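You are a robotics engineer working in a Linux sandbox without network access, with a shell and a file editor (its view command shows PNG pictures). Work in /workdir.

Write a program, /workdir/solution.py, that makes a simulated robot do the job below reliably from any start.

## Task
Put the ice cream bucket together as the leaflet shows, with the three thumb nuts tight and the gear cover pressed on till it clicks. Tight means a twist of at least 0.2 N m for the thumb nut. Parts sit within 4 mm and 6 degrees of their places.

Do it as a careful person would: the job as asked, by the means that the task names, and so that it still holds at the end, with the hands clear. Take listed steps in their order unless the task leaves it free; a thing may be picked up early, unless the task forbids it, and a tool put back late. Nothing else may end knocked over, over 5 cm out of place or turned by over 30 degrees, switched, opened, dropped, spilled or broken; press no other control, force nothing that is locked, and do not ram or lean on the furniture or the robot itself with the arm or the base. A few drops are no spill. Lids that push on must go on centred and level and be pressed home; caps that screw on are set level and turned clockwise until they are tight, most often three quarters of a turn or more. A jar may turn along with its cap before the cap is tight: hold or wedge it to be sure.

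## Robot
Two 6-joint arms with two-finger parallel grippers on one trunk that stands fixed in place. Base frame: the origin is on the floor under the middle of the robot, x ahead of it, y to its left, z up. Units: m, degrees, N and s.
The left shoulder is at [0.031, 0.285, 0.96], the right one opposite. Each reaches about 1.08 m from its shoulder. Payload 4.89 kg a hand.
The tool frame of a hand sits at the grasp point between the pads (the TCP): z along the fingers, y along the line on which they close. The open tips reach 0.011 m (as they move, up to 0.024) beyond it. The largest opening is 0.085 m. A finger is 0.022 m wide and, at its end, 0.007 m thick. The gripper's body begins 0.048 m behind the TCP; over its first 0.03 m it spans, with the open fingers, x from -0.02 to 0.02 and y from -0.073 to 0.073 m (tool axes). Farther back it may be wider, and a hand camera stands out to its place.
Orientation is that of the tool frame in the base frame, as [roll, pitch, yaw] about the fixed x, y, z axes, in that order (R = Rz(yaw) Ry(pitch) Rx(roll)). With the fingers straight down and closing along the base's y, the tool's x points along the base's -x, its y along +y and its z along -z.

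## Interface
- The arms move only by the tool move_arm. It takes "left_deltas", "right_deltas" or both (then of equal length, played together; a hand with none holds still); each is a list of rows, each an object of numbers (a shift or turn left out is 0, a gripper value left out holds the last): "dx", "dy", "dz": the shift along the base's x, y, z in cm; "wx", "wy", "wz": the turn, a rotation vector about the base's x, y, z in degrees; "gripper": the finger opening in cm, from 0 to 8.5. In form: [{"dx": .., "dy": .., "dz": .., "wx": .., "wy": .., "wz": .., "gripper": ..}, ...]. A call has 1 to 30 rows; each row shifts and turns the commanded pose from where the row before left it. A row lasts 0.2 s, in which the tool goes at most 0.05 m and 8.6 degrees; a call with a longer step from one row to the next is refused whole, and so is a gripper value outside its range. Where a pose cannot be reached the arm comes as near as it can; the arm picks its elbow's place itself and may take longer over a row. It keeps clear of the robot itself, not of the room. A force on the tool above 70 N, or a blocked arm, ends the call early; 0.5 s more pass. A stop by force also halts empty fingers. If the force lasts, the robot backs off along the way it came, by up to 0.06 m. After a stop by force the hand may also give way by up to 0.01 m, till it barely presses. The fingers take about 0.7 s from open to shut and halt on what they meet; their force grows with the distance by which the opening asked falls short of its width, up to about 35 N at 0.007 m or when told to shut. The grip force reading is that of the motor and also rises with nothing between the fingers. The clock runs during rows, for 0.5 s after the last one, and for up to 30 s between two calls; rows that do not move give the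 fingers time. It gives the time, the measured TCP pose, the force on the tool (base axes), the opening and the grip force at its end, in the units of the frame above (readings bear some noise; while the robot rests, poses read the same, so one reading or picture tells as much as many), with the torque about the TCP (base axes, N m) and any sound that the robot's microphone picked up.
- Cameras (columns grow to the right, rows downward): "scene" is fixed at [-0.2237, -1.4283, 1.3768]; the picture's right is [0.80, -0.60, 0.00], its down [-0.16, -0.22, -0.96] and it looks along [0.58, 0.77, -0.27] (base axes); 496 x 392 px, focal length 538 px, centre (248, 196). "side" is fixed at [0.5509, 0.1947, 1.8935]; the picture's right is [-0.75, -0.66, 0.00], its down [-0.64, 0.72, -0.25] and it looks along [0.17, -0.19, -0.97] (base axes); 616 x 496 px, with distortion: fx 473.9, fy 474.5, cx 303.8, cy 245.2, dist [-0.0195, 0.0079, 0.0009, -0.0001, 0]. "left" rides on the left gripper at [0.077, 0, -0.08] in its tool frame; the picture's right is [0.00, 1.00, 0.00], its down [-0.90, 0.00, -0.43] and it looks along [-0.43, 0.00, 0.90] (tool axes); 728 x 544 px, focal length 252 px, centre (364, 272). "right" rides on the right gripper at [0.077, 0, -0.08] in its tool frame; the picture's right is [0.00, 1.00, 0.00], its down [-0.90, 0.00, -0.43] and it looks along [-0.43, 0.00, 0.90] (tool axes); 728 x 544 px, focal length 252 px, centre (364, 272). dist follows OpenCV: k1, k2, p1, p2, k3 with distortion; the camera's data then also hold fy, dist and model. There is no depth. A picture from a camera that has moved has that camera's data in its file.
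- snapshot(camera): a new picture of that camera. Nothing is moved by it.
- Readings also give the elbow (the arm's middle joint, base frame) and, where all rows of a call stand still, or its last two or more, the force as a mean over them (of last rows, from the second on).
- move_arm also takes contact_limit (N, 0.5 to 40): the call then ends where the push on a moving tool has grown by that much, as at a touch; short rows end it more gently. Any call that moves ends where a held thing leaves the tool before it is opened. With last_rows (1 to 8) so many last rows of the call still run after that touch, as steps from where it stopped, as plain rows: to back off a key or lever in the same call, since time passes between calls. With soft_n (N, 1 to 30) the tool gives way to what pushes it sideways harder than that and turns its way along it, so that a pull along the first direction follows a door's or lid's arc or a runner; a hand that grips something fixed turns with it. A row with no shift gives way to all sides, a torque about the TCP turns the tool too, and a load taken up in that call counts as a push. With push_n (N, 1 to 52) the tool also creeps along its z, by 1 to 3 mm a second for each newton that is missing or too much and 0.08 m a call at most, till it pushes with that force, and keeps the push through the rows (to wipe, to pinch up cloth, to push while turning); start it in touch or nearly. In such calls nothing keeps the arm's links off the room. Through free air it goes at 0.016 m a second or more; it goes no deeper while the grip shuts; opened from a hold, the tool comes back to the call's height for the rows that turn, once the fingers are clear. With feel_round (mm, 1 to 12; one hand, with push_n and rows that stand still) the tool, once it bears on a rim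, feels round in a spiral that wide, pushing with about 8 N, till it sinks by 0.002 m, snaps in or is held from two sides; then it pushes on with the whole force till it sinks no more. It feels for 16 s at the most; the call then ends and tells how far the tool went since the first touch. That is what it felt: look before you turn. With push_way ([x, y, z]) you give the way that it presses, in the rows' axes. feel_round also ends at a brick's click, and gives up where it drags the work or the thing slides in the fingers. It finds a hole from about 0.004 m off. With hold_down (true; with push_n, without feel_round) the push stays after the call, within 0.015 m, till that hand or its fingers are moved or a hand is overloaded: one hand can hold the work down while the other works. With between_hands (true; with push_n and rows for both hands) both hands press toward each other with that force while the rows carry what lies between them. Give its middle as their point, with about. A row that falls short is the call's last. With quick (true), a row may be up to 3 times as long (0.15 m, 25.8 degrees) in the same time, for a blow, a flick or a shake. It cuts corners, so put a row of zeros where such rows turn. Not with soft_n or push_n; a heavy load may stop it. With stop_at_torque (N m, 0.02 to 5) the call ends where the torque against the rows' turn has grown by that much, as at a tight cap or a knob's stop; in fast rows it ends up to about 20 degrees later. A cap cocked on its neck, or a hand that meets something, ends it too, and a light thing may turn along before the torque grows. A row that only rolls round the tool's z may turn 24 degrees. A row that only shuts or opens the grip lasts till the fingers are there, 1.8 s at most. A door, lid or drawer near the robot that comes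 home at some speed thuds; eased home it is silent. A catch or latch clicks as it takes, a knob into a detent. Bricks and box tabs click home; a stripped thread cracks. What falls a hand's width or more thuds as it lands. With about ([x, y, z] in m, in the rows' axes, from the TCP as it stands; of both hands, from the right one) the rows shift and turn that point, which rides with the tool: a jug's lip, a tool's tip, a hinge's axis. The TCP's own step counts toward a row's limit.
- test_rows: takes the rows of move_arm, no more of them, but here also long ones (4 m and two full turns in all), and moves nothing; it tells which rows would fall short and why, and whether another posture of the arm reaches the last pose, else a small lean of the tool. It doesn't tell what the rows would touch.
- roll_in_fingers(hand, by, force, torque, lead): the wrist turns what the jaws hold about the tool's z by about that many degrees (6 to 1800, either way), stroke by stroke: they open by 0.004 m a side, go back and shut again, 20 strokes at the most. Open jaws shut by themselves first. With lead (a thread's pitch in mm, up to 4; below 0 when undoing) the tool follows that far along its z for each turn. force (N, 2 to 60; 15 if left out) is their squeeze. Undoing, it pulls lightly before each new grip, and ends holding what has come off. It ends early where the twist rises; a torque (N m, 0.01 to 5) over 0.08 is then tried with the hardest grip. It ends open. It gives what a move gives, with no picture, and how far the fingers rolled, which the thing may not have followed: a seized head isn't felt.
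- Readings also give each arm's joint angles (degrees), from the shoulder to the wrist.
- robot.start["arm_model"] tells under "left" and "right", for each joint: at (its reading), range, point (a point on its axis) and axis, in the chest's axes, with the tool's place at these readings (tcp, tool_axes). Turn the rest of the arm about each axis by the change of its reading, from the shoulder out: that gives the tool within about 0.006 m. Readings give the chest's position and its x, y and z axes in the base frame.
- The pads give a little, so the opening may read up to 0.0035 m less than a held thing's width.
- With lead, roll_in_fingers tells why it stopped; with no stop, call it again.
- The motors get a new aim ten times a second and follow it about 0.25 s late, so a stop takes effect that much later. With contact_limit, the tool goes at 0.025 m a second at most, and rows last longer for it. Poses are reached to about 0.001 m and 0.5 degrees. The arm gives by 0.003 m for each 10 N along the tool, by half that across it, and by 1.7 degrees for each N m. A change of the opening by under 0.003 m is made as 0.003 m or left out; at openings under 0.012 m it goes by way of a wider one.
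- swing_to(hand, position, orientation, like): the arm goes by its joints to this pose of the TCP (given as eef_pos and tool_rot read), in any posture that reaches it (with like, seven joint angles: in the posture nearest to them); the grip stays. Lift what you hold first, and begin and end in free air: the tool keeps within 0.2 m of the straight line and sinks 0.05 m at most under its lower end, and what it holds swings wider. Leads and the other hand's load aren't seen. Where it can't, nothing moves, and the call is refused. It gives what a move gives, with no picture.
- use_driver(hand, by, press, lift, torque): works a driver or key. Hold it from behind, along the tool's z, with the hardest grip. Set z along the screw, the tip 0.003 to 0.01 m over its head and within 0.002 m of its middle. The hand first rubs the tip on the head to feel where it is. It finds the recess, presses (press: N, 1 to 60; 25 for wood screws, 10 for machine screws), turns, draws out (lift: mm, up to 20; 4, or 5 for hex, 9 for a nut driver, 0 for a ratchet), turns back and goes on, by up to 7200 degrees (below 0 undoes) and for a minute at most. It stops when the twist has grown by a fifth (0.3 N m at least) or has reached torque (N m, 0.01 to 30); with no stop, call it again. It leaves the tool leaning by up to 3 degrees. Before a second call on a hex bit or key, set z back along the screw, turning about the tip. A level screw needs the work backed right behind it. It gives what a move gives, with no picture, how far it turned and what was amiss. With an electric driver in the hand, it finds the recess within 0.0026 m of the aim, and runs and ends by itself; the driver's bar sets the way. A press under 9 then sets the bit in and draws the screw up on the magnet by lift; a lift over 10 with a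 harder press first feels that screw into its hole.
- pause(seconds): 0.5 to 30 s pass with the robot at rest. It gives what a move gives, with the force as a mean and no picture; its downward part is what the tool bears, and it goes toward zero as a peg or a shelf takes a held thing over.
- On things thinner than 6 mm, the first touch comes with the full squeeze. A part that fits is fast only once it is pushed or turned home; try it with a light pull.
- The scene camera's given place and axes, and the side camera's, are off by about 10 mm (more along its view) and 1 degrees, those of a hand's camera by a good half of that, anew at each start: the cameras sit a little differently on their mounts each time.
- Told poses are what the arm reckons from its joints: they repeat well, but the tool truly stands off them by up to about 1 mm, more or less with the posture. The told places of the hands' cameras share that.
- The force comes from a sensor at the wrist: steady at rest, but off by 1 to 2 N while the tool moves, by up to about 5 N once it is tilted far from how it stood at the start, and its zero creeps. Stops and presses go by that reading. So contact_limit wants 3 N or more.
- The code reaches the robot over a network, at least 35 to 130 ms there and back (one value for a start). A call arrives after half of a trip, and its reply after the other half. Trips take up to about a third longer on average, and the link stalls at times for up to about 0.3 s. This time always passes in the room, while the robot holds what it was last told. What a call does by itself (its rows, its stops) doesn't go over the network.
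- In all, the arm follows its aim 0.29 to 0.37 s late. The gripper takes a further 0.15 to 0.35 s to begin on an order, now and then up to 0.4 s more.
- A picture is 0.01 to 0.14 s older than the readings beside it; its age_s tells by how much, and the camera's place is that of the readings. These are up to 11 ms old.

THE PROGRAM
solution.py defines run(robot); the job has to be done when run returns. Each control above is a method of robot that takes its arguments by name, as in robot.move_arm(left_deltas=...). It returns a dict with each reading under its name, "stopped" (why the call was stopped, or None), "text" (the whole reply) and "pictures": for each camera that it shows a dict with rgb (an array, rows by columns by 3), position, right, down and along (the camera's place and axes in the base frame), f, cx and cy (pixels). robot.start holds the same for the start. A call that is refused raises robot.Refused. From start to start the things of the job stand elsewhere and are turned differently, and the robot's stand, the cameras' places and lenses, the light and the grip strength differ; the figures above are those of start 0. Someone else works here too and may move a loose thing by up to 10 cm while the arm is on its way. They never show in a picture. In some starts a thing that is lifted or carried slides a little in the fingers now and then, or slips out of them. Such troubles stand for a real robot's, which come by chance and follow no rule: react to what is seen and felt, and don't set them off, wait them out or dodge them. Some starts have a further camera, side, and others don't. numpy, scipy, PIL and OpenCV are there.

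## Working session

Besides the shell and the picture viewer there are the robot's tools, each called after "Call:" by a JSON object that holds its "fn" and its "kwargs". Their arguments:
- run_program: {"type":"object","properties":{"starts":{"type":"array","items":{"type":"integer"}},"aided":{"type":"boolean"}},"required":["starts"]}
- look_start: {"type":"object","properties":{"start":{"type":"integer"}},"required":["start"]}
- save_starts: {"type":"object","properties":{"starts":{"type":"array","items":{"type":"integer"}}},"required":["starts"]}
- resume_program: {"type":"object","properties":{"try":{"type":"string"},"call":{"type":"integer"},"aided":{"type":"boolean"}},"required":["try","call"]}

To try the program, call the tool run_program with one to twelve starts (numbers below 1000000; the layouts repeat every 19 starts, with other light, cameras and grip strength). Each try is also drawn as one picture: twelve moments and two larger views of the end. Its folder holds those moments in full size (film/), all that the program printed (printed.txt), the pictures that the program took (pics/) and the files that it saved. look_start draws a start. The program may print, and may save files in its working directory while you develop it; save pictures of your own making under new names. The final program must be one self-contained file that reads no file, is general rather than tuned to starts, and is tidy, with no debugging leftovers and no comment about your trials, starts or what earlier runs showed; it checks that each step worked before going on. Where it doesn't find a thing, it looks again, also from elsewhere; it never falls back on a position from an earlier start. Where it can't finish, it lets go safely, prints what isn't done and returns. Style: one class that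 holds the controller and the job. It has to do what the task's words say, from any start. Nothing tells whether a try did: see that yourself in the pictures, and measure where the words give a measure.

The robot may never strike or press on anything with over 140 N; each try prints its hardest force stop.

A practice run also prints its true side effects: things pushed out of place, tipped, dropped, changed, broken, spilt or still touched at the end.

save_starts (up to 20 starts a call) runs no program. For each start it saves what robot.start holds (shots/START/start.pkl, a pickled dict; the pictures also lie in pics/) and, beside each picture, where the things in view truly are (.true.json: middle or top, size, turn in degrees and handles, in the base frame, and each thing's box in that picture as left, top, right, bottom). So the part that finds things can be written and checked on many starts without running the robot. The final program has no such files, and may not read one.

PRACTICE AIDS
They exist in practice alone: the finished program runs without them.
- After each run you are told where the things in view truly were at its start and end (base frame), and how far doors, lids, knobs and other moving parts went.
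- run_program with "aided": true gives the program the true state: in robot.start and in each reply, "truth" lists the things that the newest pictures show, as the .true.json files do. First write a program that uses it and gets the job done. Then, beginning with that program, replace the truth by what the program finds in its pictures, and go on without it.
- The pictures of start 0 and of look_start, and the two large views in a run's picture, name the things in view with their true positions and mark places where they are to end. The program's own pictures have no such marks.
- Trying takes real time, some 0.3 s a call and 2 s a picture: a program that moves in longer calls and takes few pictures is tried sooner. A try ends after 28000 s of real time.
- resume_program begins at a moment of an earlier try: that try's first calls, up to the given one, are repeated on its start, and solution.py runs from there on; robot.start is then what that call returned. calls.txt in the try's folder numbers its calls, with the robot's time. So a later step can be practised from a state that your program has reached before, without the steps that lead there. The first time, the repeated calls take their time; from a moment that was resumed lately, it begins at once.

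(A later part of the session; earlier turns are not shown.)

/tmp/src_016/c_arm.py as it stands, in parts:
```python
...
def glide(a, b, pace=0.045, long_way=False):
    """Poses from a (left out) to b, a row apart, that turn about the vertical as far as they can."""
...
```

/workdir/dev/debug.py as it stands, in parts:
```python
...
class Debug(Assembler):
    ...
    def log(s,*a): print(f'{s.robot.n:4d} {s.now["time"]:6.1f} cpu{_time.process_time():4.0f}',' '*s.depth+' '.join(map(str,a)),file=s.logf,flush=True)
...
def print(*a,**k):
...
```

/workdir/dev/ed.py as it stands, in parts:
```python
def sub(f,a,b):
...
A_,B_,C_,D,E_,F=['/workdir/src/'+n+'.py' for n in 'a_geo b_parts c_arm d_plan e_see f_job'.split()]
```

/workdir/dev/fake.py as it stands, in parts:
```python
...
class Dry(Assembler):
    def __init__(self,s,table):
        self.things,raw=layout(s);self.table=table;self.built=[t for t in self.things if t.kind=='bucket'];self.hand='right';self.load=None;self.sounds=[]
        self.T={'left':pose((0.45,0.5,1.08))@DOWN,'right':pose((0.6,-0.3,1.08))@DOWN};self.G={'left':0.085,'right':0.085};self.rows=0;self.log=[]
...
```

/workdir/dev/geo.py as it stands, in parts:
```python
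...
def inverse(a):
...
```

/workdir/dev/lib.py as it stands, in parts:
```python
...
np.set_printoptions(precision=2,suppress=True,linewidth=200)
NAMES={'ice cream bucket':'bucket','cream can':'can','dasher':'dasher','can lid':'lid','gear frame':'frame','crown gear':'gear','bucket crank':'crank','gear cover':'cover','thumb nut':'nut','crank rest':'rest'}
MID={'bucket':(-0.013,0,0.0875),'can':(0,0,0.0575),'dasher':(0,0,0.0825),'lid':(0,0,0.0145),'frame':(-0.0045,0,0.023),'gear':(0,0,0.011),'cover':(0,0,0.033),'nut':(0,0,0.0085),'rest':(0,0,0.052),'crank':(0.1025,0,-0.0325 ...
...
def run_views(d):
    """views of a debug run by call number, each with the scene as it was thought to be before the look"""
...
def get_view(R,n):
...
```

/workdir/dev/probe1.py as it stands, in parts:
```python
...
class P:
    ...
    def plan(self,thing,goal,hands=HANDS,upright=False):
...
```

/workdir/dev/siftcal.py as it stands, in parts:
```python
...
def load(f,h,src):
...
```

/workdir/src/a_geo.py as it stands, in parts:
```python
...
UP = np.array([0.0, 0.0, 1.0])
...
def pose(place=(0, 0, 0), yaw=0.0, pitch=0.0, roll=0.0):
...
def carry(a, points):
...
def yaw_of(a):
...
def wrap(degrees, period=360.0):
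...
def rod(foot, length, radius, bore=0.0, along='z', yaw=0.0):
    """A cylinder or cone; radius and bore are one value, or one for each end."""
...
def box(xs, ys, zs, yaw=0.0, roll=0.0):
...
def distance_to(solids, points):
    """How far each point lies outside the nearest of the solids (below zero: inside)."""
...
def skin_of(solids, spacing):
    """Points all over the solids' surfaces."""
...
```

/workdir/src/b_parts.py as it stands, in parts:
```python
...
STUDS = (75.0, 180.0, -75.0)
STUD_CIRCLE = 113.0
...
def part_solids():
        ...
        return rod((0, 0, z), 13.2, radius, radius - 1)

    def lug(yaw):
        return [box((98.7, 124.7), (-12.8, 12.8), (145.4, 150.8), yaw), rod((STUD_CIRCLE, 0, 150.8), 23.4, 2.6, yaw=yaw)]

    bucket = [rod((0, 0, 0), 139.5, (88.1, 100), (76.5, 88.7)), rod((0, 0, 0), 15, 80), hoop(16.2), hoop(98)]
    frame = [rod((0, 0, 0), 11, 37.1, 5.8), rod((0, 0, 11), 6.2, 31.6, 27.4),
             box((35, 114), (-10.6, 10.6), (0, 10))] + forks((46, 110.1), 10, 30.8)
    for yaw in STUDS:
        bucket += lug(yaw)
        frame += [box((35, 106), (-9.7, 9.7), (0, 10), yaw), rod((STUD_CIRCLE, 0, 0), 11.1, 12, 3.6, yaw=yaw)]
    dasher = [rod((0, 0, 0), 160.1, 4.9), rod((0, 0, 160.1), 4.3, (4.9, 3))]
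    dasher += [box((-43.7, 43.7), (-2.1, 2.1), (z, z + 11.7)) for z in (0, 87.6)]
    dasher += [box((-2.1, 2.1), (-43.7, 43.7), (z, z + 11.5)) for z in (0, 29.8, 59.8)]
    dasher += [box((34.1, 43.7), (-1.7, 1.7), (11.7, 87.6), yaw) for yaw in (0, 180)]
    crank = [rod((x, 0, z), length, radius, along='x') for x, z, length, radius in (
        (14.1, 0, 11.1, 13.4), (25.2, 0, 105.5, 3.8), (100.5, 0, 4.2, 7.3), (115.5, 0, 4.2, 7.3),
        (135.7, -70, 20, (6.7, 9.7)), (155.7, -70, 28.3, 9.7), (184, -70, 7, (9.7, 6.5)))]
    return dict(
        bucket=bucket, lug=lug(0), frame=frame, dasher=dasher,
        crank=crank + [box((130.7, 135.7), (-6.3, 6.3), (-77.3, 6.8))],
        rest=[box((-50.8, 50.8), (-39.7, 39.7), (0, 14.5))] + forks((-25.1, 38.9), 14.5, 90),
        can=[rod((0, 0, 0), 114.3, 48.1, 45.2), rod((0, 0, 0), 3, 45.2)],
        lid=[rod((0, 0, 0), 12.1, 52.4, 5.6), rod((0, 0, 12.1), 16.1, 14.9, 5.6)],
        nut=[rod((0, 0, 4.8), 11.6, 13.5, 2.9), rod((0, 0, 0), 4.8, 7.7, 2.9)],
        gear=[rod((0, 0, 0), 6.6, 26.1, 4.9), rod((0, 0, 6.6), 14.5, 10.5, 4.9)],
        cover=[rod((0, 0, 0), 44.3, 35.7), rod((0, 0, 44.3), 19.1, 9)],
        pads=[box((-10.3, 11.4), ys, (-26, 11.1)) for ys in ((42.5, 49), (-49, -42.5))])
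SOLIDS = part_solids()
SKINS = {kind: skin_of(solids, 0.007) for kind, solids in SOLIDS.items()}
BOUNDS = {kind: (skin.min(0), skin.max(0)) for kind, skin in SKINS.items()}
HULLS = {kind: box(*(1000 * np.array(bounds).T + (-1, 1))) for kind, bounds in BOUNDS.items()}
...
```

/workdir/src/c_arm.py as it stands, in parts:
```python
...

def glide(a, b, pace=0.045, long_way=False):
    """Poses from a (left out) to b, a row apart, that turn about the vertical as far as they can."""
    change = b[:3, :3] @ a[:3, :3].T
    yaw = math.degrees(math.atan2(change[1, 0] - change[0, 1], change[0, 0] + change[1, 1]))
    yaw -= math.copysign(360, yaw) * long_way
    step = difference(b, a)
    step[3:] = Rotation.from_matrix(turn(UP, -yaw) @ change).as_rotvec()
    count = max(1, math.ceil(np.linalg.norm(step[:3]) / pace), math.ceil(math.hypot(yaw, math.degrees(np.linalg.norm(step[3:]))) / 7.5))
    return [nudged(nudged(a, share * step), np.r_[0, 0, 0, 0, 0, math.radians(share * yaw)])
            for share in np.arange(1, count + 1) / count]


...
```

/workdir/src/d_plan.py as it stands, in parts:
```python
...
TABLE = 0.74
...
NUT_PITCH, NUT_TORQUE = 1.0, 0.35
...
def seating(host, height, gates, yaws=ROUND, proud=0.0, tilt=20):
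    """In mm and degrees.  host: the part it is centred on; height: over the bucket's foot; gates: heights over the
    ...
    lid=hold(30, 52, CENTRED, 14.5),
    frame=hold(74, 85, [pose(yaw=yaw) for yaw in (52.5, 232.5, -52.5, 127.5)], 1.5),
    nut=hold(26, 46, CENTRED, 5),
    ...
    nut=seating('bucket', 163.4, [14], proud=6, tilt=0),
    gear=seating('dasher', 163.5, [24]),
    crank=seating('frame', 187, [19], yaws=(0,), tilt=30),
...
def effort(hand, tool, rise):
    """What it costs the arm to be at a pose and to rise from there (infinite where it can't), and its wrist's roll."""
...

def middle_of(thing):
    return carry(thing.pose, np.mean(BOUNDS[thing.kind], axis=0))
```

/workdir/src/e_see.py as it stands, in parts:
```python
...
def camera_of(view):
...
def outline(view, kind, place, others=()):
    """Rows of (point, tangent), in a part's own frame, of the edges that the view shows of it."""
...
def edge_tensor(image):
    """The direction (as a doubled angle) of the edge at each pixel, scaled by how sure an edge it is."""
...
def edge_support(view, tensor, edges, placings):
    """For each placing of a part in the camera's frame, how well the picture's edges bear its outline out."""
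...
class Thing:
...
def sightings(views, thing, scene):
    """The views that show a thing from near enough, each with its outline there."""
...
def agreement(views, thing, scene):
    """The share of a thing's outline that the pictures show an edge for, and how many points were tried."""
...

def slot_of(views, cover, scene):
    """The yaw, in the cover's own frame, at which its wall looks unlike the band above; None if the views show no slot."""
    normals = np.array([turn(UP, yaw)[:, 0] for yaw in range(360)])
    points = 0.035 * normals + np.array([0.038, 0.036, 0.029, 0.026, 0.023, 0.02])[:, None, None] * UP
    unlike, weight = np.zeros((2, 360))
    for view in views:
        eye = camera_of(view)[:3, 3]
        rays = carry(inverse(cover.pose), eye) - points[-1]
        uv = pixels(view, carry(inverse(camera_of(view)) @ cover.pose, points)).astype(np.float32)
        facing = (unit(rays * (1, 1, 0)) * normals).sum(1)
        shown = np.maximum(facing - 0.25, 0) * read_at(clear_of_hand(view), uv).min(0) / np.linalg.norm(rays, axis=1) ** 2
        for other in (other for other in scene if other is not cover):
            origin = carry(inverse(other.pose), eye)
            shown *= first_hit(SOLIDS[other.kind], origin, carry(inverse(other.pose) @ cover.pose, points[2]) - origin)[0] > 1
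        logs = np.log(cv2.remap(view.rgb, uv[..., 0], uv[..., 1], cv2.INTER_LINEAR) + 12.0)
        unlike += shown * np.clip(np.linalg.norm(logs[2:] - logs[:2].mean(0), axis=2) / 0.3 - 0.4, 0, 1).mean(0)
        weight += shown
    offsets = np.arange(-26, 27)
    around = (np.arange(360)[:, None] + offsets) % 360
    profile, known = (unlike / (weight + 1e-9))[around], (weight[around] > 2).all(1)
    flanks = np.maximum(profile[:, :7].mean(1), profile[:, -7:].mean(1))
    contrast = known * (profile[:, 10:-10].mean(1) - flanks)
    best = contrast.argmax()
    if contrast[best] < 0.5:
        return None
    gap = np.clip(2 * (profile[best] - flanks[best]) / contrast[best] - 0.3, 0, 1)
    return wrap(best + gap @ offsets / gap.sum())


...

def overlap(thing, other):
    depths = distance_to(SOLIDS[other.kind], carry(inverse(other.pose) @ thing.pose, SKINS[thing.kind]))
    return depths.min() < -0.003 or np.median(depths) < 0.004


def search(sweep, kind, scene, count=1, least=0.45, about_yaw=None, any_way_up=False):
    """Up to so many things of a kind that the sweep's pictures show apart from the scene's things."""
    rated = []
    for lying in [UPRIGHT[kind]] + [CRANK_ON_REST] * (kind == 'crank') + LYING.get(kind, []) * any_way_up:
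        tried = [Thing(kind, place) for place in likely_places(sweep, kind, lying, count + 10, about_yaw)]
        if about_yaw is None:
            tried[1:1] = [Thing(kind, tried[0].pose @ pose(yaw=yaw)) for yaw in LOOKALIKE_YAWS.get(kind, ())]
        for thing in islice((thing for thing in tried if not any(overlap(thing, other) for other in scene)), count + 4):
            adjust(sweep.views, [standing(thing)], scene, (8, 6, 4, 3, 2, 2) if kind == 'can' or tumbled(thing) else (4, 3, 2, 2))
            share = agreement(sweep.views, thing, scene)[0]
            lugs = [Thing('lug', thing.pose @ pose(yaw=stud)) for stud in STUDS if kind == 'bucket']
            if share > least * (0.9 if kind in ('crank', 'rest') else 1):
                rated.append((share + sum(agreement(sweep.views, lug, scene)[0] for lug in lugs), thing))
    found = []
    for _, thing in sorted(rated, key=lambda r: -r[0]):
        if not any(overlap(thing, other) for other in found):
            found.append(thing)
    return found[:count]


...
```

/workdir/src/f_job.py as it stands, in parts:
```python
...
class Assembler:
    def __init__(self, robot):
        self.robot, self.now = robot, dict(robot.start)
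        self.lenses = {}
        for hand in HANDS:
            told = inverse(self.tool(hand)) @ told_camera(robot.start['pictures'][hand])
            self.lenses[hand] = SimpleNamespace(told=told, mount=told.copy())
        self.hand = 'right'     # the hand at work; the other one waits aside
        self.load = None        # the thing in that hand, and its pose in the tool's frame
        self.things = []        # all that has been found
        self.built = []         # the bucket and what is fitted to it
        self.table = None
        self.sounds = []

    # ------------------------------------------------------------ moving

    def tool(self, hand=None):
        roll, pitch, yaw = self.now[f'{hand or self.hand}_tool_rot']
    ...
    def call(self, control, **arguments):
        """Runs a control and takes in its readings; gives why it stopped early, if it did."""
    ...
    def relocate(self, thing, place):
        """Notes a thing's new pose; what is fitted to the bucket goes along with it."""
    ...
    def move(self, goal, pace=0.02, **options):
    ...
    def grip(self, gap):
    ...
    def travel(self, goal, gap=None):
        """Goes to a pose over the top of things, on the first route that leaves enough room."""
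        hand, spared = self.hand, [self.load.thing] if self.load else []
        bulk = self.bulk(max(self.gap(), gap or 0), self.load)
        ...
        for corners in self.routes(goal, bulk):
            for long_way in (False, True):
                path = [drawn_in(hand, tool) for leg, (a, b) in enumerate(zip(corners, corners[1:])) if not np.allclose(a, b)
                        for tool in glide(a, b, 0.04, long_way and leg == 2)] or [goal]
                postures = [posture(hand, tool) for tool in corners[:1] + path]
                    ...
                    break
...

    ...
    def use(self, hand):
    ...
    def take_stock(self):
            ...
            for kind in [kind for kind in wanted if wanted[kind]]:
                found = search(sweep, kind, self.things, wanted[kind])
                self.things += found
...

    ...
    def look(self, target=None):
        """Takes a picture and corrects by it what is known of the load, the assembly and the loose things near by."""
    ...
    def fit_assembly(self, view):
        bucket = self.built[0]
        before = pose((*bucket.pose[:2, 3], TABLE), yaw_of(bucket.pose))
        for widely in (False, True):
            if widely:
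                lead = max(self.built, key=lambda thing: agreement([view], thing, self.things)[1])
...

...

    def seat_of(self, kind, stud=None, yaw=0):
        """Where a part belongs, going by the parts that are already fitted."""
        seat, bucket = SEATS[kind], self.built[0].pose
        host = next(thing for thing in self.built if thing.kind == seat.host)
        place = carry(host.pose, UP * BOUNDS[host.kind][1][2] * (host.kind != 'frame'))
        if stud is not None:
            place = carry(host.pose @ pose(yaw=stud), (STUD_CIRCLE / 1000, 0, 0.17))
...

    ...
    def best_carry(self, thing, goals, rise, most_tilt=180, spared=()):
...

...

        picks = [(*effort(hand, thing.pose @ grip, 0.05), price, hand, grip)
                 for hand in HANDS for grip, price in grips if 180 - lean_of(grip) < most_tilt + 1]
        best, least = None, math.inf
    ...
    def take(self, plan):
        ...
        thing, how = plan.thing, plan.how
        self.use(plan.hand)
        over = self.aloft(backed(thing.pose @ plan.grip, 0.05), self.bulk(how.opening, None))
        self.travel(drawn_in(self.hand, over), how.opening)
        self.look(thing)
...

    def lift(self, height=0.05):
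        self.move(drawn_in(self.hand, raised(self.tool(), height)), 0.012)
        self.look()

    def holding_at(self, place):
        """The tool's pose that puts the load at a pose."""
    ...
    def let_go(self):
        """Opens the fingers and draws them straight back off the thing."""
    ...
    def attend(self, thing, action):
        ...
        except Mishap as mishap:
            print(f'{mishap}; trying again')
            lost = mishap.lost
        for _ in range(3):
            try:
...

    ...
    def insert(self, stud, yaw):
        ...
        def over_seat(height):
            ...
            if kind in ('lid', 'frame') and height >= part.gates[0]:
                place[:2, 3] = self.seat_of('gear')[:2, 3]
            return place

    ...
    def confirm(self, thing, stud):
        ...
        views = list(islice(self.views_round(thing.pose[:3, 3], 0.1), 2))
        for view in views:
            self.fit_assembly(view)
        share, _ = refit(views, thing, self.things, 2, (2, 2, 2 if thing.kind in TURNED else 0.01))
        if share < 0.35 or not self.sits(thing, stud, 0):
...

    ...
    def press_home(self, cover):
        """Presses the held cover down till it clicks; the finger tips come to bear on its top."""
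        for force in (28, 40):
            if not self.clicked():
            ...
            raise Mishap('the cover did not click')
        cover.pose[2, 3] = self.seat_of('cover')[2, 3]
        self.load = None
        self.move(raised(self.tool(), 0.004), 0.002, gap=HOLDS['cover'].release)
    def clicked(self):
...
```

View /workdir/pics/m.png

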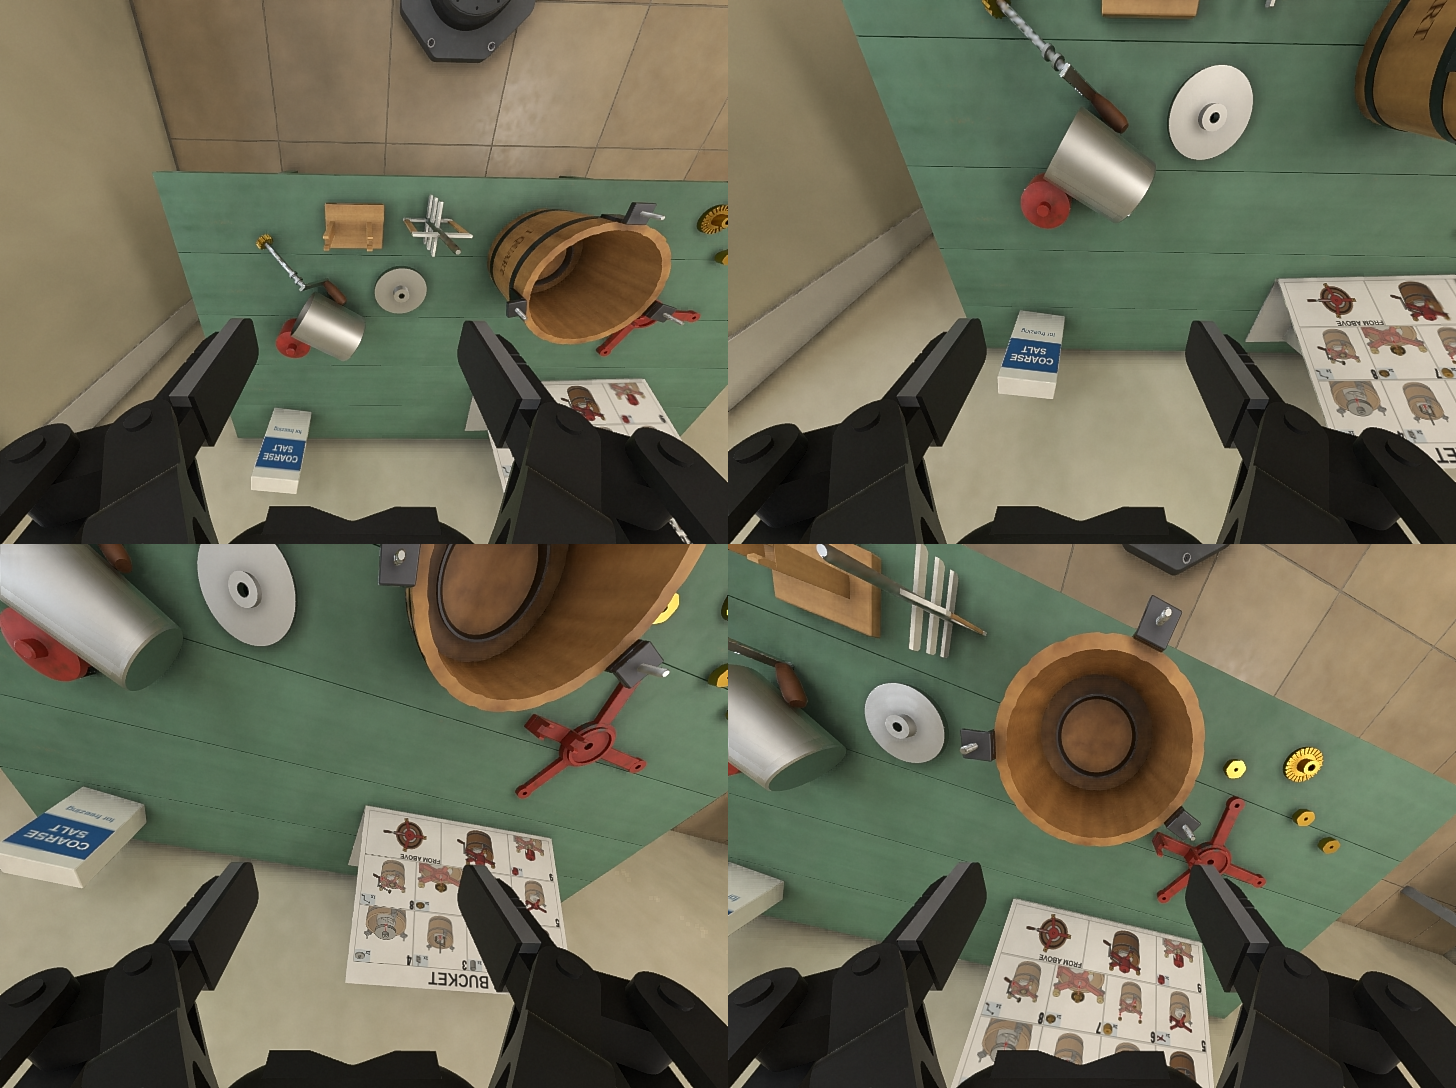

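```bash
cd /workdir; grep -h roll_in runs/01[5678]_*/log.txt | sed 's/.*F \[[^]]*\]//' | cut -c1-120 | sort | uniq -c; cat > /tmp/g.py <<'E'
exec(open('/workdir/dev/lib.py').read())
import re
def pos(l): return np.array(re.search(r'\[([^\]]*)\] gap',l).group(1).split(),float)
for d in sorted(glob.glob('/workdir/runs/01[78]_*')):
    L=open(d+'/log.txt').read().splitlines()
    out=[]
    for kind,st in(('gear','state8'),('cover','state10')):
        ii=[i for i,l in enumerate(L) if '> fit '+kind in l]
        if not ii or not os.path.exists(f'{d}/{st}.pkl'): continue
        s=[i for i in range(ii[0],len(L)) if '> sink' in L[i]]
        if not s: continue
        e=[i for i in range(s[0],len(L)) if '> let_go' in L[i] or '> press_home' in L[i]][0]
        mv=[pos(l) for l in L[s[0]-4:s[0]] if 'move_arm' in l][-1];first=pos(L[s[0]+1]);last=[pos(l) for l in L[s[0]:e] if 'move_arm' in l][-1]
        S=pickle.load(open(f'{d}/{st}.pkl','rb'));T=dict(S['things'])
        df=1000*(carry(T['dasher'],UP*0.164)-T['frame'][:3,3])[:2]
        out.append(f"{kind} aim->end {(last-mv)[:2]} first stop {first[2]-last[2]:.0f} {'F' if any('feel_round' in l for l in L[s[0]:e]) else '-'}"+(f' frame-dasher {-df}' if kind=='gear' else ''))
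    print(d[-11:],' | '.join(out))
E
python /tmp/g.py
```

```text
    191  
      1  the force on the tool passed its limit at 70 N (the readings are from after the stop); the commanded pose is now the me
      1  the jaws are shut, and hold nothing
     91  the twist at the wrist rose to the torque asked for
017_start40 gear aim->end [-1.1  1. ] first stop 5 - frame-dasher [ 0.17 -1.11] | cover aim->end [-1.8  1.4] first stop 5 F
017_start47 gear aim->end [0.5 0. ] first stop 0 - frame-dasher [-0.09 -0.01] | cover aim->end [-0.3  0.1] first stop 0 -
017_start49 gear aim->end [-2.3 -1.2] first stop 6 F frame-dasher [-2.33 -0.78] | cover aim->end [-0.2 -0.2] first stop 0 -
017_start51 gear aim->end [0.9 0. ] first stop 0 - frame-dasher [0.39 0.04] | cover aim->end [-0.2 -0.5] first stop 0 -
017_start52 
017_start53 
017_start54 gear aim->end [0.1 1. ] first stop 6 F frame-dasher [ 1.75 -0.46] | cover aim->end [-0.2  1.7] first stop 0 -
017_start55 gear aim->end [-1.9 -1.3] first stop 6 F frame-dasher [-1.73 -1.71] | cover aim->end [-1.1  0.6] first stop 0 -
017_start56 gear aim->end [-0.8 -0.5] first stop 5 - frame-dasher [-0.06  0.24] | cover aim->end [-0.7  1.4] first stop 5 F
017_start57 gear aim->end [-0.8  0.4] first stop 0 - frame-dasher [ 0.36 -0.32] | cover aim->end [-1.   0.6] first stop 0 -
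017_start58 gear aim->end [-1.1  0.8] first stop 6 F frame-dasher [-0.42  1.7 ] | cover aim->end [0.8 0.9] first stop 0 -
017_start59 gear aim->end [-1.8  0.1] first stop 6 F frame-dasher [-1.38  1.2 ] | cover aim->end [ 1.6 -0.3] first stop 4 F
018_start40 gear aim->end [-0.8 -0.6] first stop 7 F frame-dasher [-0.13 -1.85] | cover aim->end [1.4 2. ] first stop 4 F
018_start52 gear aim->end [-3.9  0.4] first stop 16 F frame-dasher [-3.27  0.47] | cover aim->end [0.  2.6] first stop 5 F
018_start53 
018_start60 gear aim->end [-1.  -2.1] first stop 6 F frame-dasher [ 0.14 -1.41] | cover aim->end [-0.5 -1.2] first stop 5 F
018_start61 gear aim->end [ 0.2 -0.3] first stop 0 - frame-dasher [ 0.23 -0.38] | cover aim->end [-0.1  0. ] first stop 0 -
018_start62 gear aim->end [-1.7 -0.9] first stop 6 F frame-dasher [-1.28 -1.18] | cover aim->end [ 0.  -0.1] first stop 4 -
018_start63 gear aim->end [ 0.1 -0.1] first stop 5 - frame-dasher [ 1.   -0.62] | cover aim->end [1.5 1.1] first stop 4 F
018_start64 gear aim->end [ 0.2 -0.8] first stop 6 F frame-dasher [-0.28 -1.06] | cover aim->end [ 0.6 -0.8] first stop 6 F
018_start65 gear aim->end [-0.9  1.9] first stop 7 F frame-dasher [0.76 2.02] | cover aim->end [-1.3 -0.1] first stop 4 -
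018_start66 gear aim->end [0.2 1.6] first stop 6 F frame-dasher [-0.07  1.78] | cover aim->end [2.  2.1] first stop 4 F
018_start67 
018_start68 gear aim->end [ 2.  -0.8] first stop 6 F frame-dasher [ 1.46 -0.89] | cover aim->end [0.1 1.3] first stop 5 F
```

```bash
cd /workdir; for s in 40 52 64; do n=$(grep -n "> take cover" runs/018_start$s/log.txt | tail -1 | cut -d: -f1); tail -n +$n runs/018_start$s/log.txt | grep -v "ASM\| view \|line_up" | sed 's/ *[0-9.]* cpu *[0-9]* */ /; s/  */ /g' | cut -c1-135 | grep "LOAD\|feel\|push\|SITS\|sink\|CHECK" | awk 'NR==3||NR==4||NR==5||NR>11'; echo; done
```

```text
 430 CHECK 0.87/145 True moved [ 0.1 -0.2 -0. ] cover err [ 0.9 -0.2 -0. ] dyaw 0.2 lean 0.0/0
 433 LOAD 0.85/125 moved [-0.4 -0.4 0.2] [ 0.2 -0.4 -0.5] cover err [ 1.4 -0.8 -0.3] dyaw 0.8 lean 0.3/0
 436 LOAD 0.73/125 moved [ 0.5 -0. -0. ] [0.1 0.4 0. ] cover err [ 0.9 -1.3 -0.2] dyaw 1.0 lean 0.6/0
 448 > sink 0.009 0.0012
 451 LOAD 0.74/125 moved [-0.3 0.2 0.1] [-0.2 -0.2 -0.5] cover err [ 0.1 -1.8 -0.7] dyaw 0.5 lean 0.3/1
 453 LOAD 0.73/125 moved [-0.1 -0.3 0.1] [ 0.4 -0.1 0.5] cover err [ 1.1 -1.7 0.1] dyaw 0.5 lean 0.5/0
 455 LOAD 0.75/125 moved [-0.1 0. -0. ] [-0.1 -0.1 -0.4] cover err [ 0.7 -1.6 -0.7] dyaw 1.0 lean 0.3/1
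 457 LOAD 0.76/125 moved [-0. 0. 0.] [ 0. -0.1 0.5] cover err [ 0.7 -1.8 0.3] dyaw 0.5 lean 0.3/1
 459 LOAD 0.78/119 moved [-0.1 0. -0.1] [-0.1 -0.1 -0.1] cover err [ 0.9 -1.2 -0.2] dyaw 0.1 lean 0.1/1
 461 LOAD 0.81/117 moved [ 0. 0.1 -0.1] [-0. 0.1 0.1] cover err [ 0.2 -1.8 -0.4] dyaw 0.4 lean 0.3/0
 463 LOAD 0.79/118 moved [ 0. -0. -0.1] [ 0. -0.1 -0.4] cover err [ 0.7 -1.3 0.2] dyaw 0.3 lean 0.2/1
 463 > sink 0.009 0.0012
 465 move_arm r 3 {'push_n': 7, 'feel_round': 3, 'push_way': [0, 0, -1]} [ 688.4 -115.6 979. ] gap 18.1 F [-1.2 0.7 1.5] stopped in row
 467 move_arm r 12 {'push_n': 28} [ 686.6 -116. 977.4] gap 18.1 F [-10.9 -2.7 28.1] heard: snap
 474 SITS [0. 0.5 0.4] [ 0.3 -0.4 2.2] cover err [ 0.6 -0.4 -0.6] dyaw -1.9 lean 0.5/0

 658 CHECK 0.81/144 True moved [-0.1 0.4 0. ] cover err [-0.3 0. -0. ] dyaw -0.1 lean 0.0/0
 661 LOAD 0.86/125 moved [ 0. -0.3 0.1] [ 0.2 -0.1 -0.2] cover err [ 0.7 -0.7 0.1] dyaw 0.1 lean 0.2/0
 664 LOAD 0.79/125 moved [ 0.5 0.1 -0.1] [-0.1 0.4 0. ] cover err [-0.3 -1.1 -0.1] dyaw 0.7 lean 0.7/0
 676 > sink 0.009 0.0012
 679 LOAD 0.78/124 moved [-0.1 -0. 0.1] [-0.1 -0. -0.4] cover err [-0.9 -0.7 0. ] dyaw 0.2 lean 0.4/0
 681 LOAD 0.80/124 moved [-0. 0. 0.] [ 0. 0. -0.] cover err [-1.2 -0.9 -0.2] dyaw 0.7 lean 0.1/0
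 683 LOAD 0.81/124 moved [ 0.1 0. -0. ] [-0. 0.1 -0.2] cover err [-0.3 -1.2 -0.5] dyaw 1.0 lean 0.5/0
 685 LOAD 0.81/124 moved [-0.1 -0.1 -0. ] [ 0.1 -0.1 0.3] cover err [-0.3 -0.5 0. ] dyaw 0.2 lean 0.2/0
 687 LOAD 0.77/122 moved [-0. -0. -0.] [ 0. -0. 0.1] cover err [-1.3 -0.9 -0.4] dyaw 0.5 lean 0.4/0
 689 LOAD 0.76/122 moved [ 0. 0. -0.] [ 0. -0. 0.] cover err [-1.2 -0.9 0.3] dyaw 0.5 lean 0.4/0
 691 LOAD 0.75/123 moved [ 0. -0.1 -0. ] [ 0.1 -0. -0. ] cover err [-0.1 -0.5 -0.3] dyaw 0.5 lean 0.3/0
 691 > sink 0.009 0.0012
 693 move_arm r 3 {'push_n': 7, 'feel_round': 3, 'push_way': [0, 0, -1]} [754.2 -30.1 979.5] gap 18.0 F [-0.4 -2.3 3.7] stopped in row 
 695 move_arm r 12 {'push_n': 28} [754.7 -32.6 977. ] gap 18.0 F [-3.2 -8.4 27.6] heard: snap
 702 SITS [ 0.4 -0.6 0.8] [-0.2 -0.2 -0.1] cover err [-0.4 -0.7 -0.2] dyaw -3.6 lean 0.3/0

 387 CHECK 0.83/144 True moved [ 0.1 -0.1 0. ] cover err [0.2 0.9 0.1] dyaw 1.0 lean 0.0/0
 390 LOAD 0.90/124 moved [-0.3 0.2 -0.2] [-0.2 -0. -0.3] cover err [0.1 1.5 0.3] dyaw 1.2 lean 0.1/0
 393 LOAD 0.85/125 moved [ 0.2 0. -0. ] [-0.1 0.1 -0.5] cover err [-0.3 1.9 0.3] dyaw 1.5 lean 0.4/0
 405 > sink 0.009 0.0012
 408 LOAD 0.87/122 moved [ 0. 0.1 -0. ] [-0.1 0. 1.8] cover err [0.6 1.6 0.2] dyaw -0.0 lean 0.2/0
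 410 LOAD 0.80/122 moved [-0. 0. 0.1] [-0. -0. -0.6] cover err [-0.1 1.9 1. ] dyaw 0.8 lean 0.2/0
 412 LOAD 0.85/123 moved [ 0. 0. -0.] [-0. 0. -0.2] cover err [0.3 2. 0.3] dyaw 0.5 lean 0.3/0
 414 LOAD 0.87/124 moved [-0. -0. 0.] [ 0. -0. -0.1] cover err [-0.1 1.9 0.6] dyaw 1.1 lean 0.2/0
 416 LOAD 0.85/119 moved [ 0.1 -0. -0.1] [0.1 0.1 1.6] cover err [-0.3 1.1 0.7] dyaw -0.5 lean 0.1/0
 418 LOAD 0.84/121 moved [ 0. 0. -0.] [-0. 0. -1.6] cover err [0. 1.4 0.7] dyaw 0.8 lean 0.3/0
 420 LOAD 0.77/121 moved [-0.1 0.1 0. ] [-0.1 -0.1 0.1] cover err [0.7 1.4 0.2] dyaw 0.2 lean 0.3/0
 420 > sink 0.009 0.0012
 422 move_arm r 3 {'push_n': 7, 'feel_round': 3, 'push_way': [0, 0, -1]} [693.2 -32.6 978.8] gap 18.0 F [-1.2 -1.1 5.5] 
 424 move_arm r 12 {'push_n': 28} [692.6 -32.6 977.3] gap 18.0 F [-5.8 -5.4 27.1] heard: snap
 431 SITS [-0.1 0.3 0.5] [-0.1 0.1 -0.1] cover err [0.5 1.6 0.7] dyaw -2.9 lean 0.1/0
```

```bash
cd /workdir; cat > /tmp/y.py <<'E'
exec(open('/workdir/dev/lib.py').read())
import re
SOLIDS['lugs']=[s for s in SOLIDS['bucket'][4:]];SKINS['lugs']=skin_of(SOLIDS['lugs'],0.007);BOUNDS['lugs']=(SKINS['lugs'].min(0),SKINS['lugs'].max(0));HULLS['lugs']=box(*(1000*np.array(BOUNDS['lugs']).T+(-1,1)))
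def scan(v,th):
    b=[t for t in th if t.kind=='bucket'][0];L=Thing('lugs',b.pose);s=sightings([v],L,th)
    if not s: return None
    edges=s[0][1];yaws=np.arange(-14,14.1,0.5);tensor=cv2.GaussianBlur(edge_tensor(v.image),(0,0),1.0)
    sup=edge_support(v,tensor,edges,inverse(camera_of(v))@b.pose@np.array([pose(yaw=y) for y in yaws]))
    tr=[x for x in (v.truth or []) if x['name']=='ice cream bucket']
    return yaws[sup.argmax()],sup.max(),sup[abs(yaws)<1.1].max(),len(edges),wrap(tr[0]['yaw']-yaw_of(b.pose)) if tr else np.nan
for d in sys.argv[1:]:
    R=run_views(d);ns=[int(l.split()[0]) for l in open(d+'/log.txt') if ' ASM ' in l];rows=[]
    for n in sorted(set(ns)):
        if n not in R: continue
        v,th=get_view(R,n);r=scan(v,th)
        if r: rows.append((n,*r))
    rows=np.array(rows);ok=abs(rows[:,5])<2.5
    print(d,len(rows),'aligned: false turns',[(int(r[0]),r[1],round(r[2],2),round(r[3],2),int(r[4])) for r in rows[ok] if abs(r[1])>2.5 and r[2]>r[3]+0.04])
    print('   turned:',[(int(r[0]),round(r[5]),r[1],round(r[2],2),round(r[3],2),int(r[4])) for r in rows[~ok]][:50])
E
python /tmp/y.py runs/018_start5[23] runs/018_start6[0-6] 2>&1 | sed 's/np.float64//g; s/(\([-0-9.]*\))/\1/g'
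```

```text
runs/018_start52 83 aligned: false turns []
   turned: [(158, 5, 7.0, 0.24, 0.02, 106)]
runs/018_start53 62 aligned: false turns []
   turned: [(214, -7, -7.0, 0.19, 0.01, 121), (223, -7, -5.5, 0.26, 0.03, 96), (225, -6, -5.5, 0.21, 0.05, 91), (227, -6, -5.5, 0.18, 0.04, 43), (230, -6, -6.0, 0.41, 0.1, 35), (232, -6, -6.0, 0.52, 0.16, 48), (234, -6, -6.0, 0.5, 0.14, 31), (236, -6, -6.5, 0.48, 0.13, 31), (238, -6, -6.5, 0.5, 0.14, 31), (240, -6, -6.5, 0.46, 0.12, 30), (242, -7, -6.5, 0.52, 0.13, 31), (244, -6, -6.5, 0.51, 0.11, 30), (247, -6, -6.5, 0.48, 0.12, 34), (249, -6, -6.5, 0.49, 0.13, 31), (251, -6, -6.5, 0.51, 0.15, 33), (253, -6, -6.5, 0.53, 0.13, 34), (255, -6, -6.5, 0.49, 0.13, 30), (257, -6, -6.5, 0.49, 0.13, 30), (259, -7, -6.5, 0.54, 0.13, 31), (268, -7, -5.0, 0.14, 0.06, 123), (279, -7, -6.5, 0.31, 0.08, 89), (281, -7, -7.0, 0.33, 0.13, 55), (283, -7, -7.0, 0.32, 0.12, 55), (285, -8, -7.5, 0.34, 0.13, 55)]
runs/018_start60 67 aligned: false turns []
   turned: []
runs/018_start61 67 aligned: false turns []
   turned: [(269, -4, -6.0, 0.2, 0.11, 101)]
runs/018_start62 86 aligned: false turns []
   turned: []
runs/018_start63 78 aligned: false turns []
   turned: []
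runs/018_start64 82 aligned: false turns []
   turned: []
runs/018_start65 71 aligned: false turns []
   turned: []
runs/018_start66 71 aligned: false turns []
   turned: []
```

```bash
cd /workdir; cat dev/ed.py; cat > /tmp/e.py <<'E'
exec(open('/workdir/dev/ed.py').read())
sub(B_,'''    def lug(yaw):
        return [box((98.7, 124.7), (-12.8, 12.8), (145.4, 150.8), yaw), rod((STUD_CIRCLE, 0, 150.8), 23.4, 2.6, yaw=yaw)]

''','')
sub(B_,'''    for yaw in STUDS:
        bucket += lug(yaw)
''','''    lugs = []
    for yaw in STUDS:
        lugs += [box((98.7, 124.7), (-12.8, 12.8), (145.4, 150.8), yaw), rod((STUD_CIRCLE, 0, 150.8), 23.4, 2.6, yaw=yaw)]
''')
sub(B_,"bucket=bucket, lug=lug(0), frame","bucket=bucket + lugs, lugs=lugs, frame")
sub(E_,'''            lugs = [Thing('lug', thing.pose @ pose(yaw=stud)) for stud in STUDS if kind == 'bucket']
            if share > least * (0.9 if kind in ('crank', 'rest') else 1):
                rated.append((share + sum(agreement(sweep.views, lug, scene)[0] for lug in lugs), thing))
''','''            if share > least * (0.9 if kind in ('crank', 'rest') else 1):
                rated.append((share + (kind == 'bucket' and 3 * agreement(sweep.views, Thing('lugs', thing.pose), scene)[0]), thing))
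''')
sub(E_,'''def slot_of(''','''def turn_of(view, bucket, scene):
    """By how much the bucket's lugs show that it has turned; 0 unless that is plain."""
    yaws, edges = np.arange(-14, 14.1, 0.5), outline(view, 'lugs', bucket.pose, scene)
    if len(edges) < 25:
        return 0
    placings = inverse(camera_of(view)) @ bucket.pose @ np.array([pose(yaw=yaw) for yaw in yaws])
    support = edge_support(view, cv2.GaussianBlur(edge_tensor(view.image), (0, 0), 1.0), edges, placings)
    return yaws[support.argmax()] * (support.max() > support[abs(yaws) < 1.1].max() + 0.07)


def slot_of(''')
sub(E_,'''def overlap(thing, other):
    depths = distance_to(SOLIDS[other.kind], carry(inverse(other.pose) @ thing.pose, SKINS[thing.kind]))
    return depths.min() < -0.003 or np.median(depths) < 0.004
''','''def overlap(thing, other, allowed=0.0):
    """Whether more than the allowed share of a thing lies inside the other, or most of it hugs the other."""
    depths = distance_to(SOLIDS[other.kind], carry(inverse(other.pose) @ thing.pose, SKINS[thing.kind]))
    return (depths < -0.003).mean() > allowed or np.median(depths) < 0.004
''')
sub(E_,'''        for thing in islice((thing for thing in tried if not any(overlap(thing, other) for other in scene)), count + 4):
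''','''        apart = (thing for thing in tried if not any(overlap(thing, other, 0.06 * any_way_up) for other in scene))
        for thing in islice(apart, count + 4):
''')
sub(C_,'''def glide(a, b, pace=0.045, long_way=False):
    """Poses from a (left out) to b, a row apart, that turn about the vertical as far as they can."""
    change = b[:3, :3] @ a[:3, :3].T
    yaw = math.degrees(math.atan2(change[1, 0] - change[0, 1], change[0, 0] + change[1, 1]))
    yaw -= math.copysign(360, yaw) * long_way
''','''def glide(a, b, pace=0.045, laps=0):
    """Poses from a (left out) to b, a row apart, that turn about the vertical as far as they can, and laps more."""
    change = b[:3, :3] @ a[:3, :3].T
    yaw = math.degrees(math.atan2(change[1, 0] - change[0, 1], change[0, 0] + change[1, 1])) + 360 * laps
''')
sub(F,"for long_way in (False, True):","for laps in (0, 1, -1):")
sub(F,"glide(a, b, 0.04, long_way and leg == 2)","glide(a, b, 0.04, laps * (leg == 2))")
sub(D,"for yaw in (52.5, 232.5, -52.5, 127.5)]","for yaw in (48, 228, -48, 132)]")
sub(D,"gear=seating('dasher', 163.5","gear=seating('frame', 163.5")
sub(F,'''        before = pose((*bucket.pose[:2, 3], TABLE), yaw_of(bucket.pose))
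        for widely''','''        before = pose((*bucket.pose[:2, 3], TABLE), yaw_of(bucket.pose))
        self.relocate(bucket, bucket.pose @ pose(yaw=turn_of(view, bucket, self.things)))
        for widely''')
sub(F,'''        for view in views:
            self.fit_assembly(view)
        share, _ = refit''','''        on_bucket = inverse(self.built[0].pose) @ thing.pose
        for view in views:
            self.fit_assembly(view)
        thing.pose = self.built[0].pose @ on_bucket
        share, _ = refit''')
sub(F,'''        host = next(thing for thing in self.built if thing.kind == seat.host)
        place = carry(host.pose, UP * BOUNDS[host.kind][1][2] * (host.kind != 'frame'))
''','''        host = self.fitted(seat.host)
        place = host.pose[:3, 3] if host.kind == 'frame' else top_of(host)
''')
sub(F,'''    def seat_of(self''','''    def fitted(self, kind):
        return next(thing for thing in self.built if thing.kind == kind)

    def seat_of(self''')
sub(F,"place[:2, 3] = self.seat_of('gear')[:2, 3]","place[:2, 3] = top_of(self.fitted('dasher'))[:2]")
sub(D,'''def middle_of(thing):''','''def top_of(thing):
    return carry(thing.pose, UP * BOUNDS[thing.kind][1][2])


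def middle_of(thing):''')
sub(F,'''        self.load = None
        for _ in range(5):
            if 'torque' in (self.call('roll_in_fingers', hand=self.hand, by=1080, lead=NUT_PITCH, torque=NUT_TORQUE) or ''):
                nut.pose = self.seat_of('nut', stud)
                return self.let_go()
        raise''','''        self.load, top = None, self.tool()[2, 3]
        for count in range(5):
            stopped = self.call('roll_in_fingers', hand=self.hand, by=1080, lead=NUT_PITCH, torque=NUT_TORQUE)
            if stopped and 'torque' in stopped:
                nut.pose = self.seat_of('nut', stud)
                return self.let_go()
            if stopped or self.tool()[2, 3] > top + 0.0007 - 0.001 * count:
                break
        raise''')
sub(F,'''        """Presses the held cover down till it clicks; the finger tips come to bear on its top."""
''','''        """Turns the held cover true and presses it down till it clicks; the finger tips come to bear on its top."""
        self.look()
        askew = wrap(yaw_of(self.seat_of('cover')) - yaw_of(cover.pose))
        if abs(askew) > 1.5 and not self.clicked():
            self.move(self.holding_at(cover.pose @ pose(yaw=askew)), stop_at_torque=0.3)
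''')
sub(F,'''        cover.pose[2, 3] = self.seat_of('cover')[2, 3]
        self.load = None''','''        self.look()
        cover.pose[2, 3] = self.seat_of('cover')[2, 3]
        self.load = None''')
sub(F,"found = search(sweep, kind, self.things, wanted[kind])","found = search(sweep, kind, self.things, wanted[kind], any_way_up=round_number > 0)")
sub(F,'''        picks = [(*effort(hand, thing.pose @ grip, 0.05), price, hand, grip)
''','''        picks = [(*effort(hand, thing.pose @ grip, 0.05), price + 6 * self.failures[thing, hand, grip.tobytes()], hand, grip)
''')
sub(F,'''        self.sounds = []

''','''        self.sounds = []
        self.taken = None       # the thing, hand and grip of the last pick
        self.failures = Counter()

''')
sub(F,'''        self.use(plan.hand)
        over =''','''        self.use(plan.hand)
        self.taken = (thing, plan.hand, plan.grip.tobytes())
        over =''')
sub(F,'''            print(f'{mishap}; trying again')
''','''            print(f'{mishap}; trying again')
            self.failures[self.taken] += 1
''')
E
python /tmp/e.py; head -20 src/a_geo.py; grep -n "'lug'" src/*.py dev/*.py
```

```text
def sub(f,a,b):
    s=open(f).read();assert s.count(a)>=1,(f,a);open(f,'w').write(s.replace(a,b))
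def between(f,a,b,new):
    s=open(f).read();i=s.index(a);j=s.index(b,i);open(f,'w').write(s[:i]+new+s[j:])
A_,B_,C_,D,E_,F=['/workdir/src/'+n+'.py' for n in 'a_geo b_parts c_arm d_plan e_see f_job'.split()]
"""Puts the ice cream bucket together: can, dasher, lid, frame, three nuts, crown gear, crank, cover."""
import math
from contextlib import suppress
from functools import lru_cache
from itertools import chain, islice, product
from types import SimpleNamespace

import cv2
import numpy as np
from numpy.linalg import inv as inverse
from scipy.spatial.transform import Rotation

UP = np.array([0.0, 0.0, 1.0])


# ---------------------------------------------------------------- poses (4 x 4 matrices)

def turn(axis, degrees):
    return Rotation.from_rotvec(np.asarray(axis, float) * degrees, degrees=True).as_matrix()
```

```bash
cd /workdir; sed -i 's/^from contextlib import suppress/from collections import Counter\nfrom contextlib import suppress/' src/a_geo.py; sed -i 's/self.load=None;self.sounds=\[\]/self.load=None;self.sounds=[];self.taken=None;self.failures=Counter()/' dev/fake.py; (python dev/fake.py 20 22 23 24 | cut -c1-400) & (cat dev/t6.py | head -30; python dev/fake3.py runs/018_start52 state10); wait
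```

```text
exec(open('/workdir/dev/lib.py').read())
from multiprocessing import Pool
def err(t,th):
    c=min((x for x in th if x.kind==t.kind),key=lambda x:np.linalg.norm(middle_of(x)-middle_of(t)),default=None)
    if c is None: return -1,0
    return 1000*np.linalg.norm(middle_of(c)-middle_of(t)),(wrap(yaw_of(t.pose)-yaw_of(c.pose),TURNED[t.kind]) if t.kind in TURNED else 0)
def one(d):
    s=int(d.split('start')[1]);t0=time.process_time();out=[]
    if '011_' in d: L={};V=survey_views(s,L)
    else: V,L=replay_views(d)
    th=true_things(s);lenses=[L[h] for h in HANDS]
    for h in HANDS: find_pads([v for v in V if v.hand==h])
    adjust(V,[],[],(3,2,2),lenses)
    sweep=new_sweep(V,*WORK_AREA);marks=[]
    for kind in ('bucket','frame','can','lid','cover','gear'): marks+=search(sweep,kind,marks,least=0)
    out.append(f'{d} marks '+' '.join('%s %.2f/%.0f/%.0f'%(t.kind[:3],agreement(V,t,marks)[0],*err(t,th)) for t in marks))
    for _ in range(2): adjust(V,[standing(t) for t in marks],marks,(6,5,4,3,2,2),lenses)
    out.append('     after '+' '.join('%s %.2f/%.0f/%.0f'%(t.kind[:3],agreement(V,t,marks)[0],*err(t,th)) for t in marks)+' cpu %.0f'%(time.process_time()-t0))
    sweep=new_sweep(V,*WORK_AREA);things=[]
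    for kind,n in dict(bucket=1, frame=1, rest=1, can=1, lid=1, cover=1, dasher=1, gear=1, nut=3, crank=1).items(): things+=search(sweep,kind,things,n)
    adjust(V,[standing(t,3) for t in things],things,(3,2,2,1.5),lenses)
    out.append(f'     {len(things)} '+' '.join('%s %.2f/%.1f/%.0f'%(t.kind[:3],agreement(V,t,things)[0],*err(t,th)) for t in things)+' cpu %.0f'%(time.process_time()-t0))
    return '\n'.join(out)
if __name__=='__main__':
    cv2.setNumThreads(1)
    with Pool(int(os.environ.get('J',4))) as p:
        for r in p.imap(one,sys.argv[1:]): print(r,flush=True)
0s (5 views) cover:r0/51
20 9s rows 1721 nut:l0/38 >(0.68 0.25) bucket:r0/30 pull(-0.10 0.04)->(0.69 -0.02) can:r30/80 >(0.87 -0.15) can:r0/36 dasher:r0/33 lid:r0/29 frame:l0/33 nut:l0/33 nut:l0/31 nut:l0/32 gear:l0/36 crank:r0/31 (5 views) cover:r0/48
22 6s rows 1671 bucket:r0/29 pull(-0.06 0.02)->(0.72 -0.08) can:r30/73 >(0.92 -0.25) can:r0/36 dasher:r30/81 >(0.90 -0.20) dasher:r0/34 lid:r0/30 frame:l0/37 nut:l0/35 nut:l0/27 nut:r0/35 gear:l0/39 crank:r29/38 (4 views) cover:r0/36
23 10s rows 1982 nut:l0/39 >(0.73 0.18) nut:l0/42 >(0.73 0.43) nut:r10/58 >(0.80 -0.35) bucket:r0/32 pull(-0.12 -0.08)->(0.73 -0.05) can:r50/115 >(0.80 -0.35) can:r0/34 dasher:r0/38 lid:r0/29 frame:l0/33 nut:r0/31 nut:r0/37 nut:l0/31 gear:l0/38 crank:r0/31 (5 views) cover:r0/33
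24 6s rows 1637 bucket:r0/29 pull(-0.04 0.06)->(0.74 -0.04) can:r40/93 >(0.90 -0.20) can:r0/37 dasher:r0/35 lid:r0/31 frame:l0/33 nut:r0/45 nut:l0/38 nut:l0/27 gear:l0/39 crank:r0/31 (5 views) cover:r0/29
```

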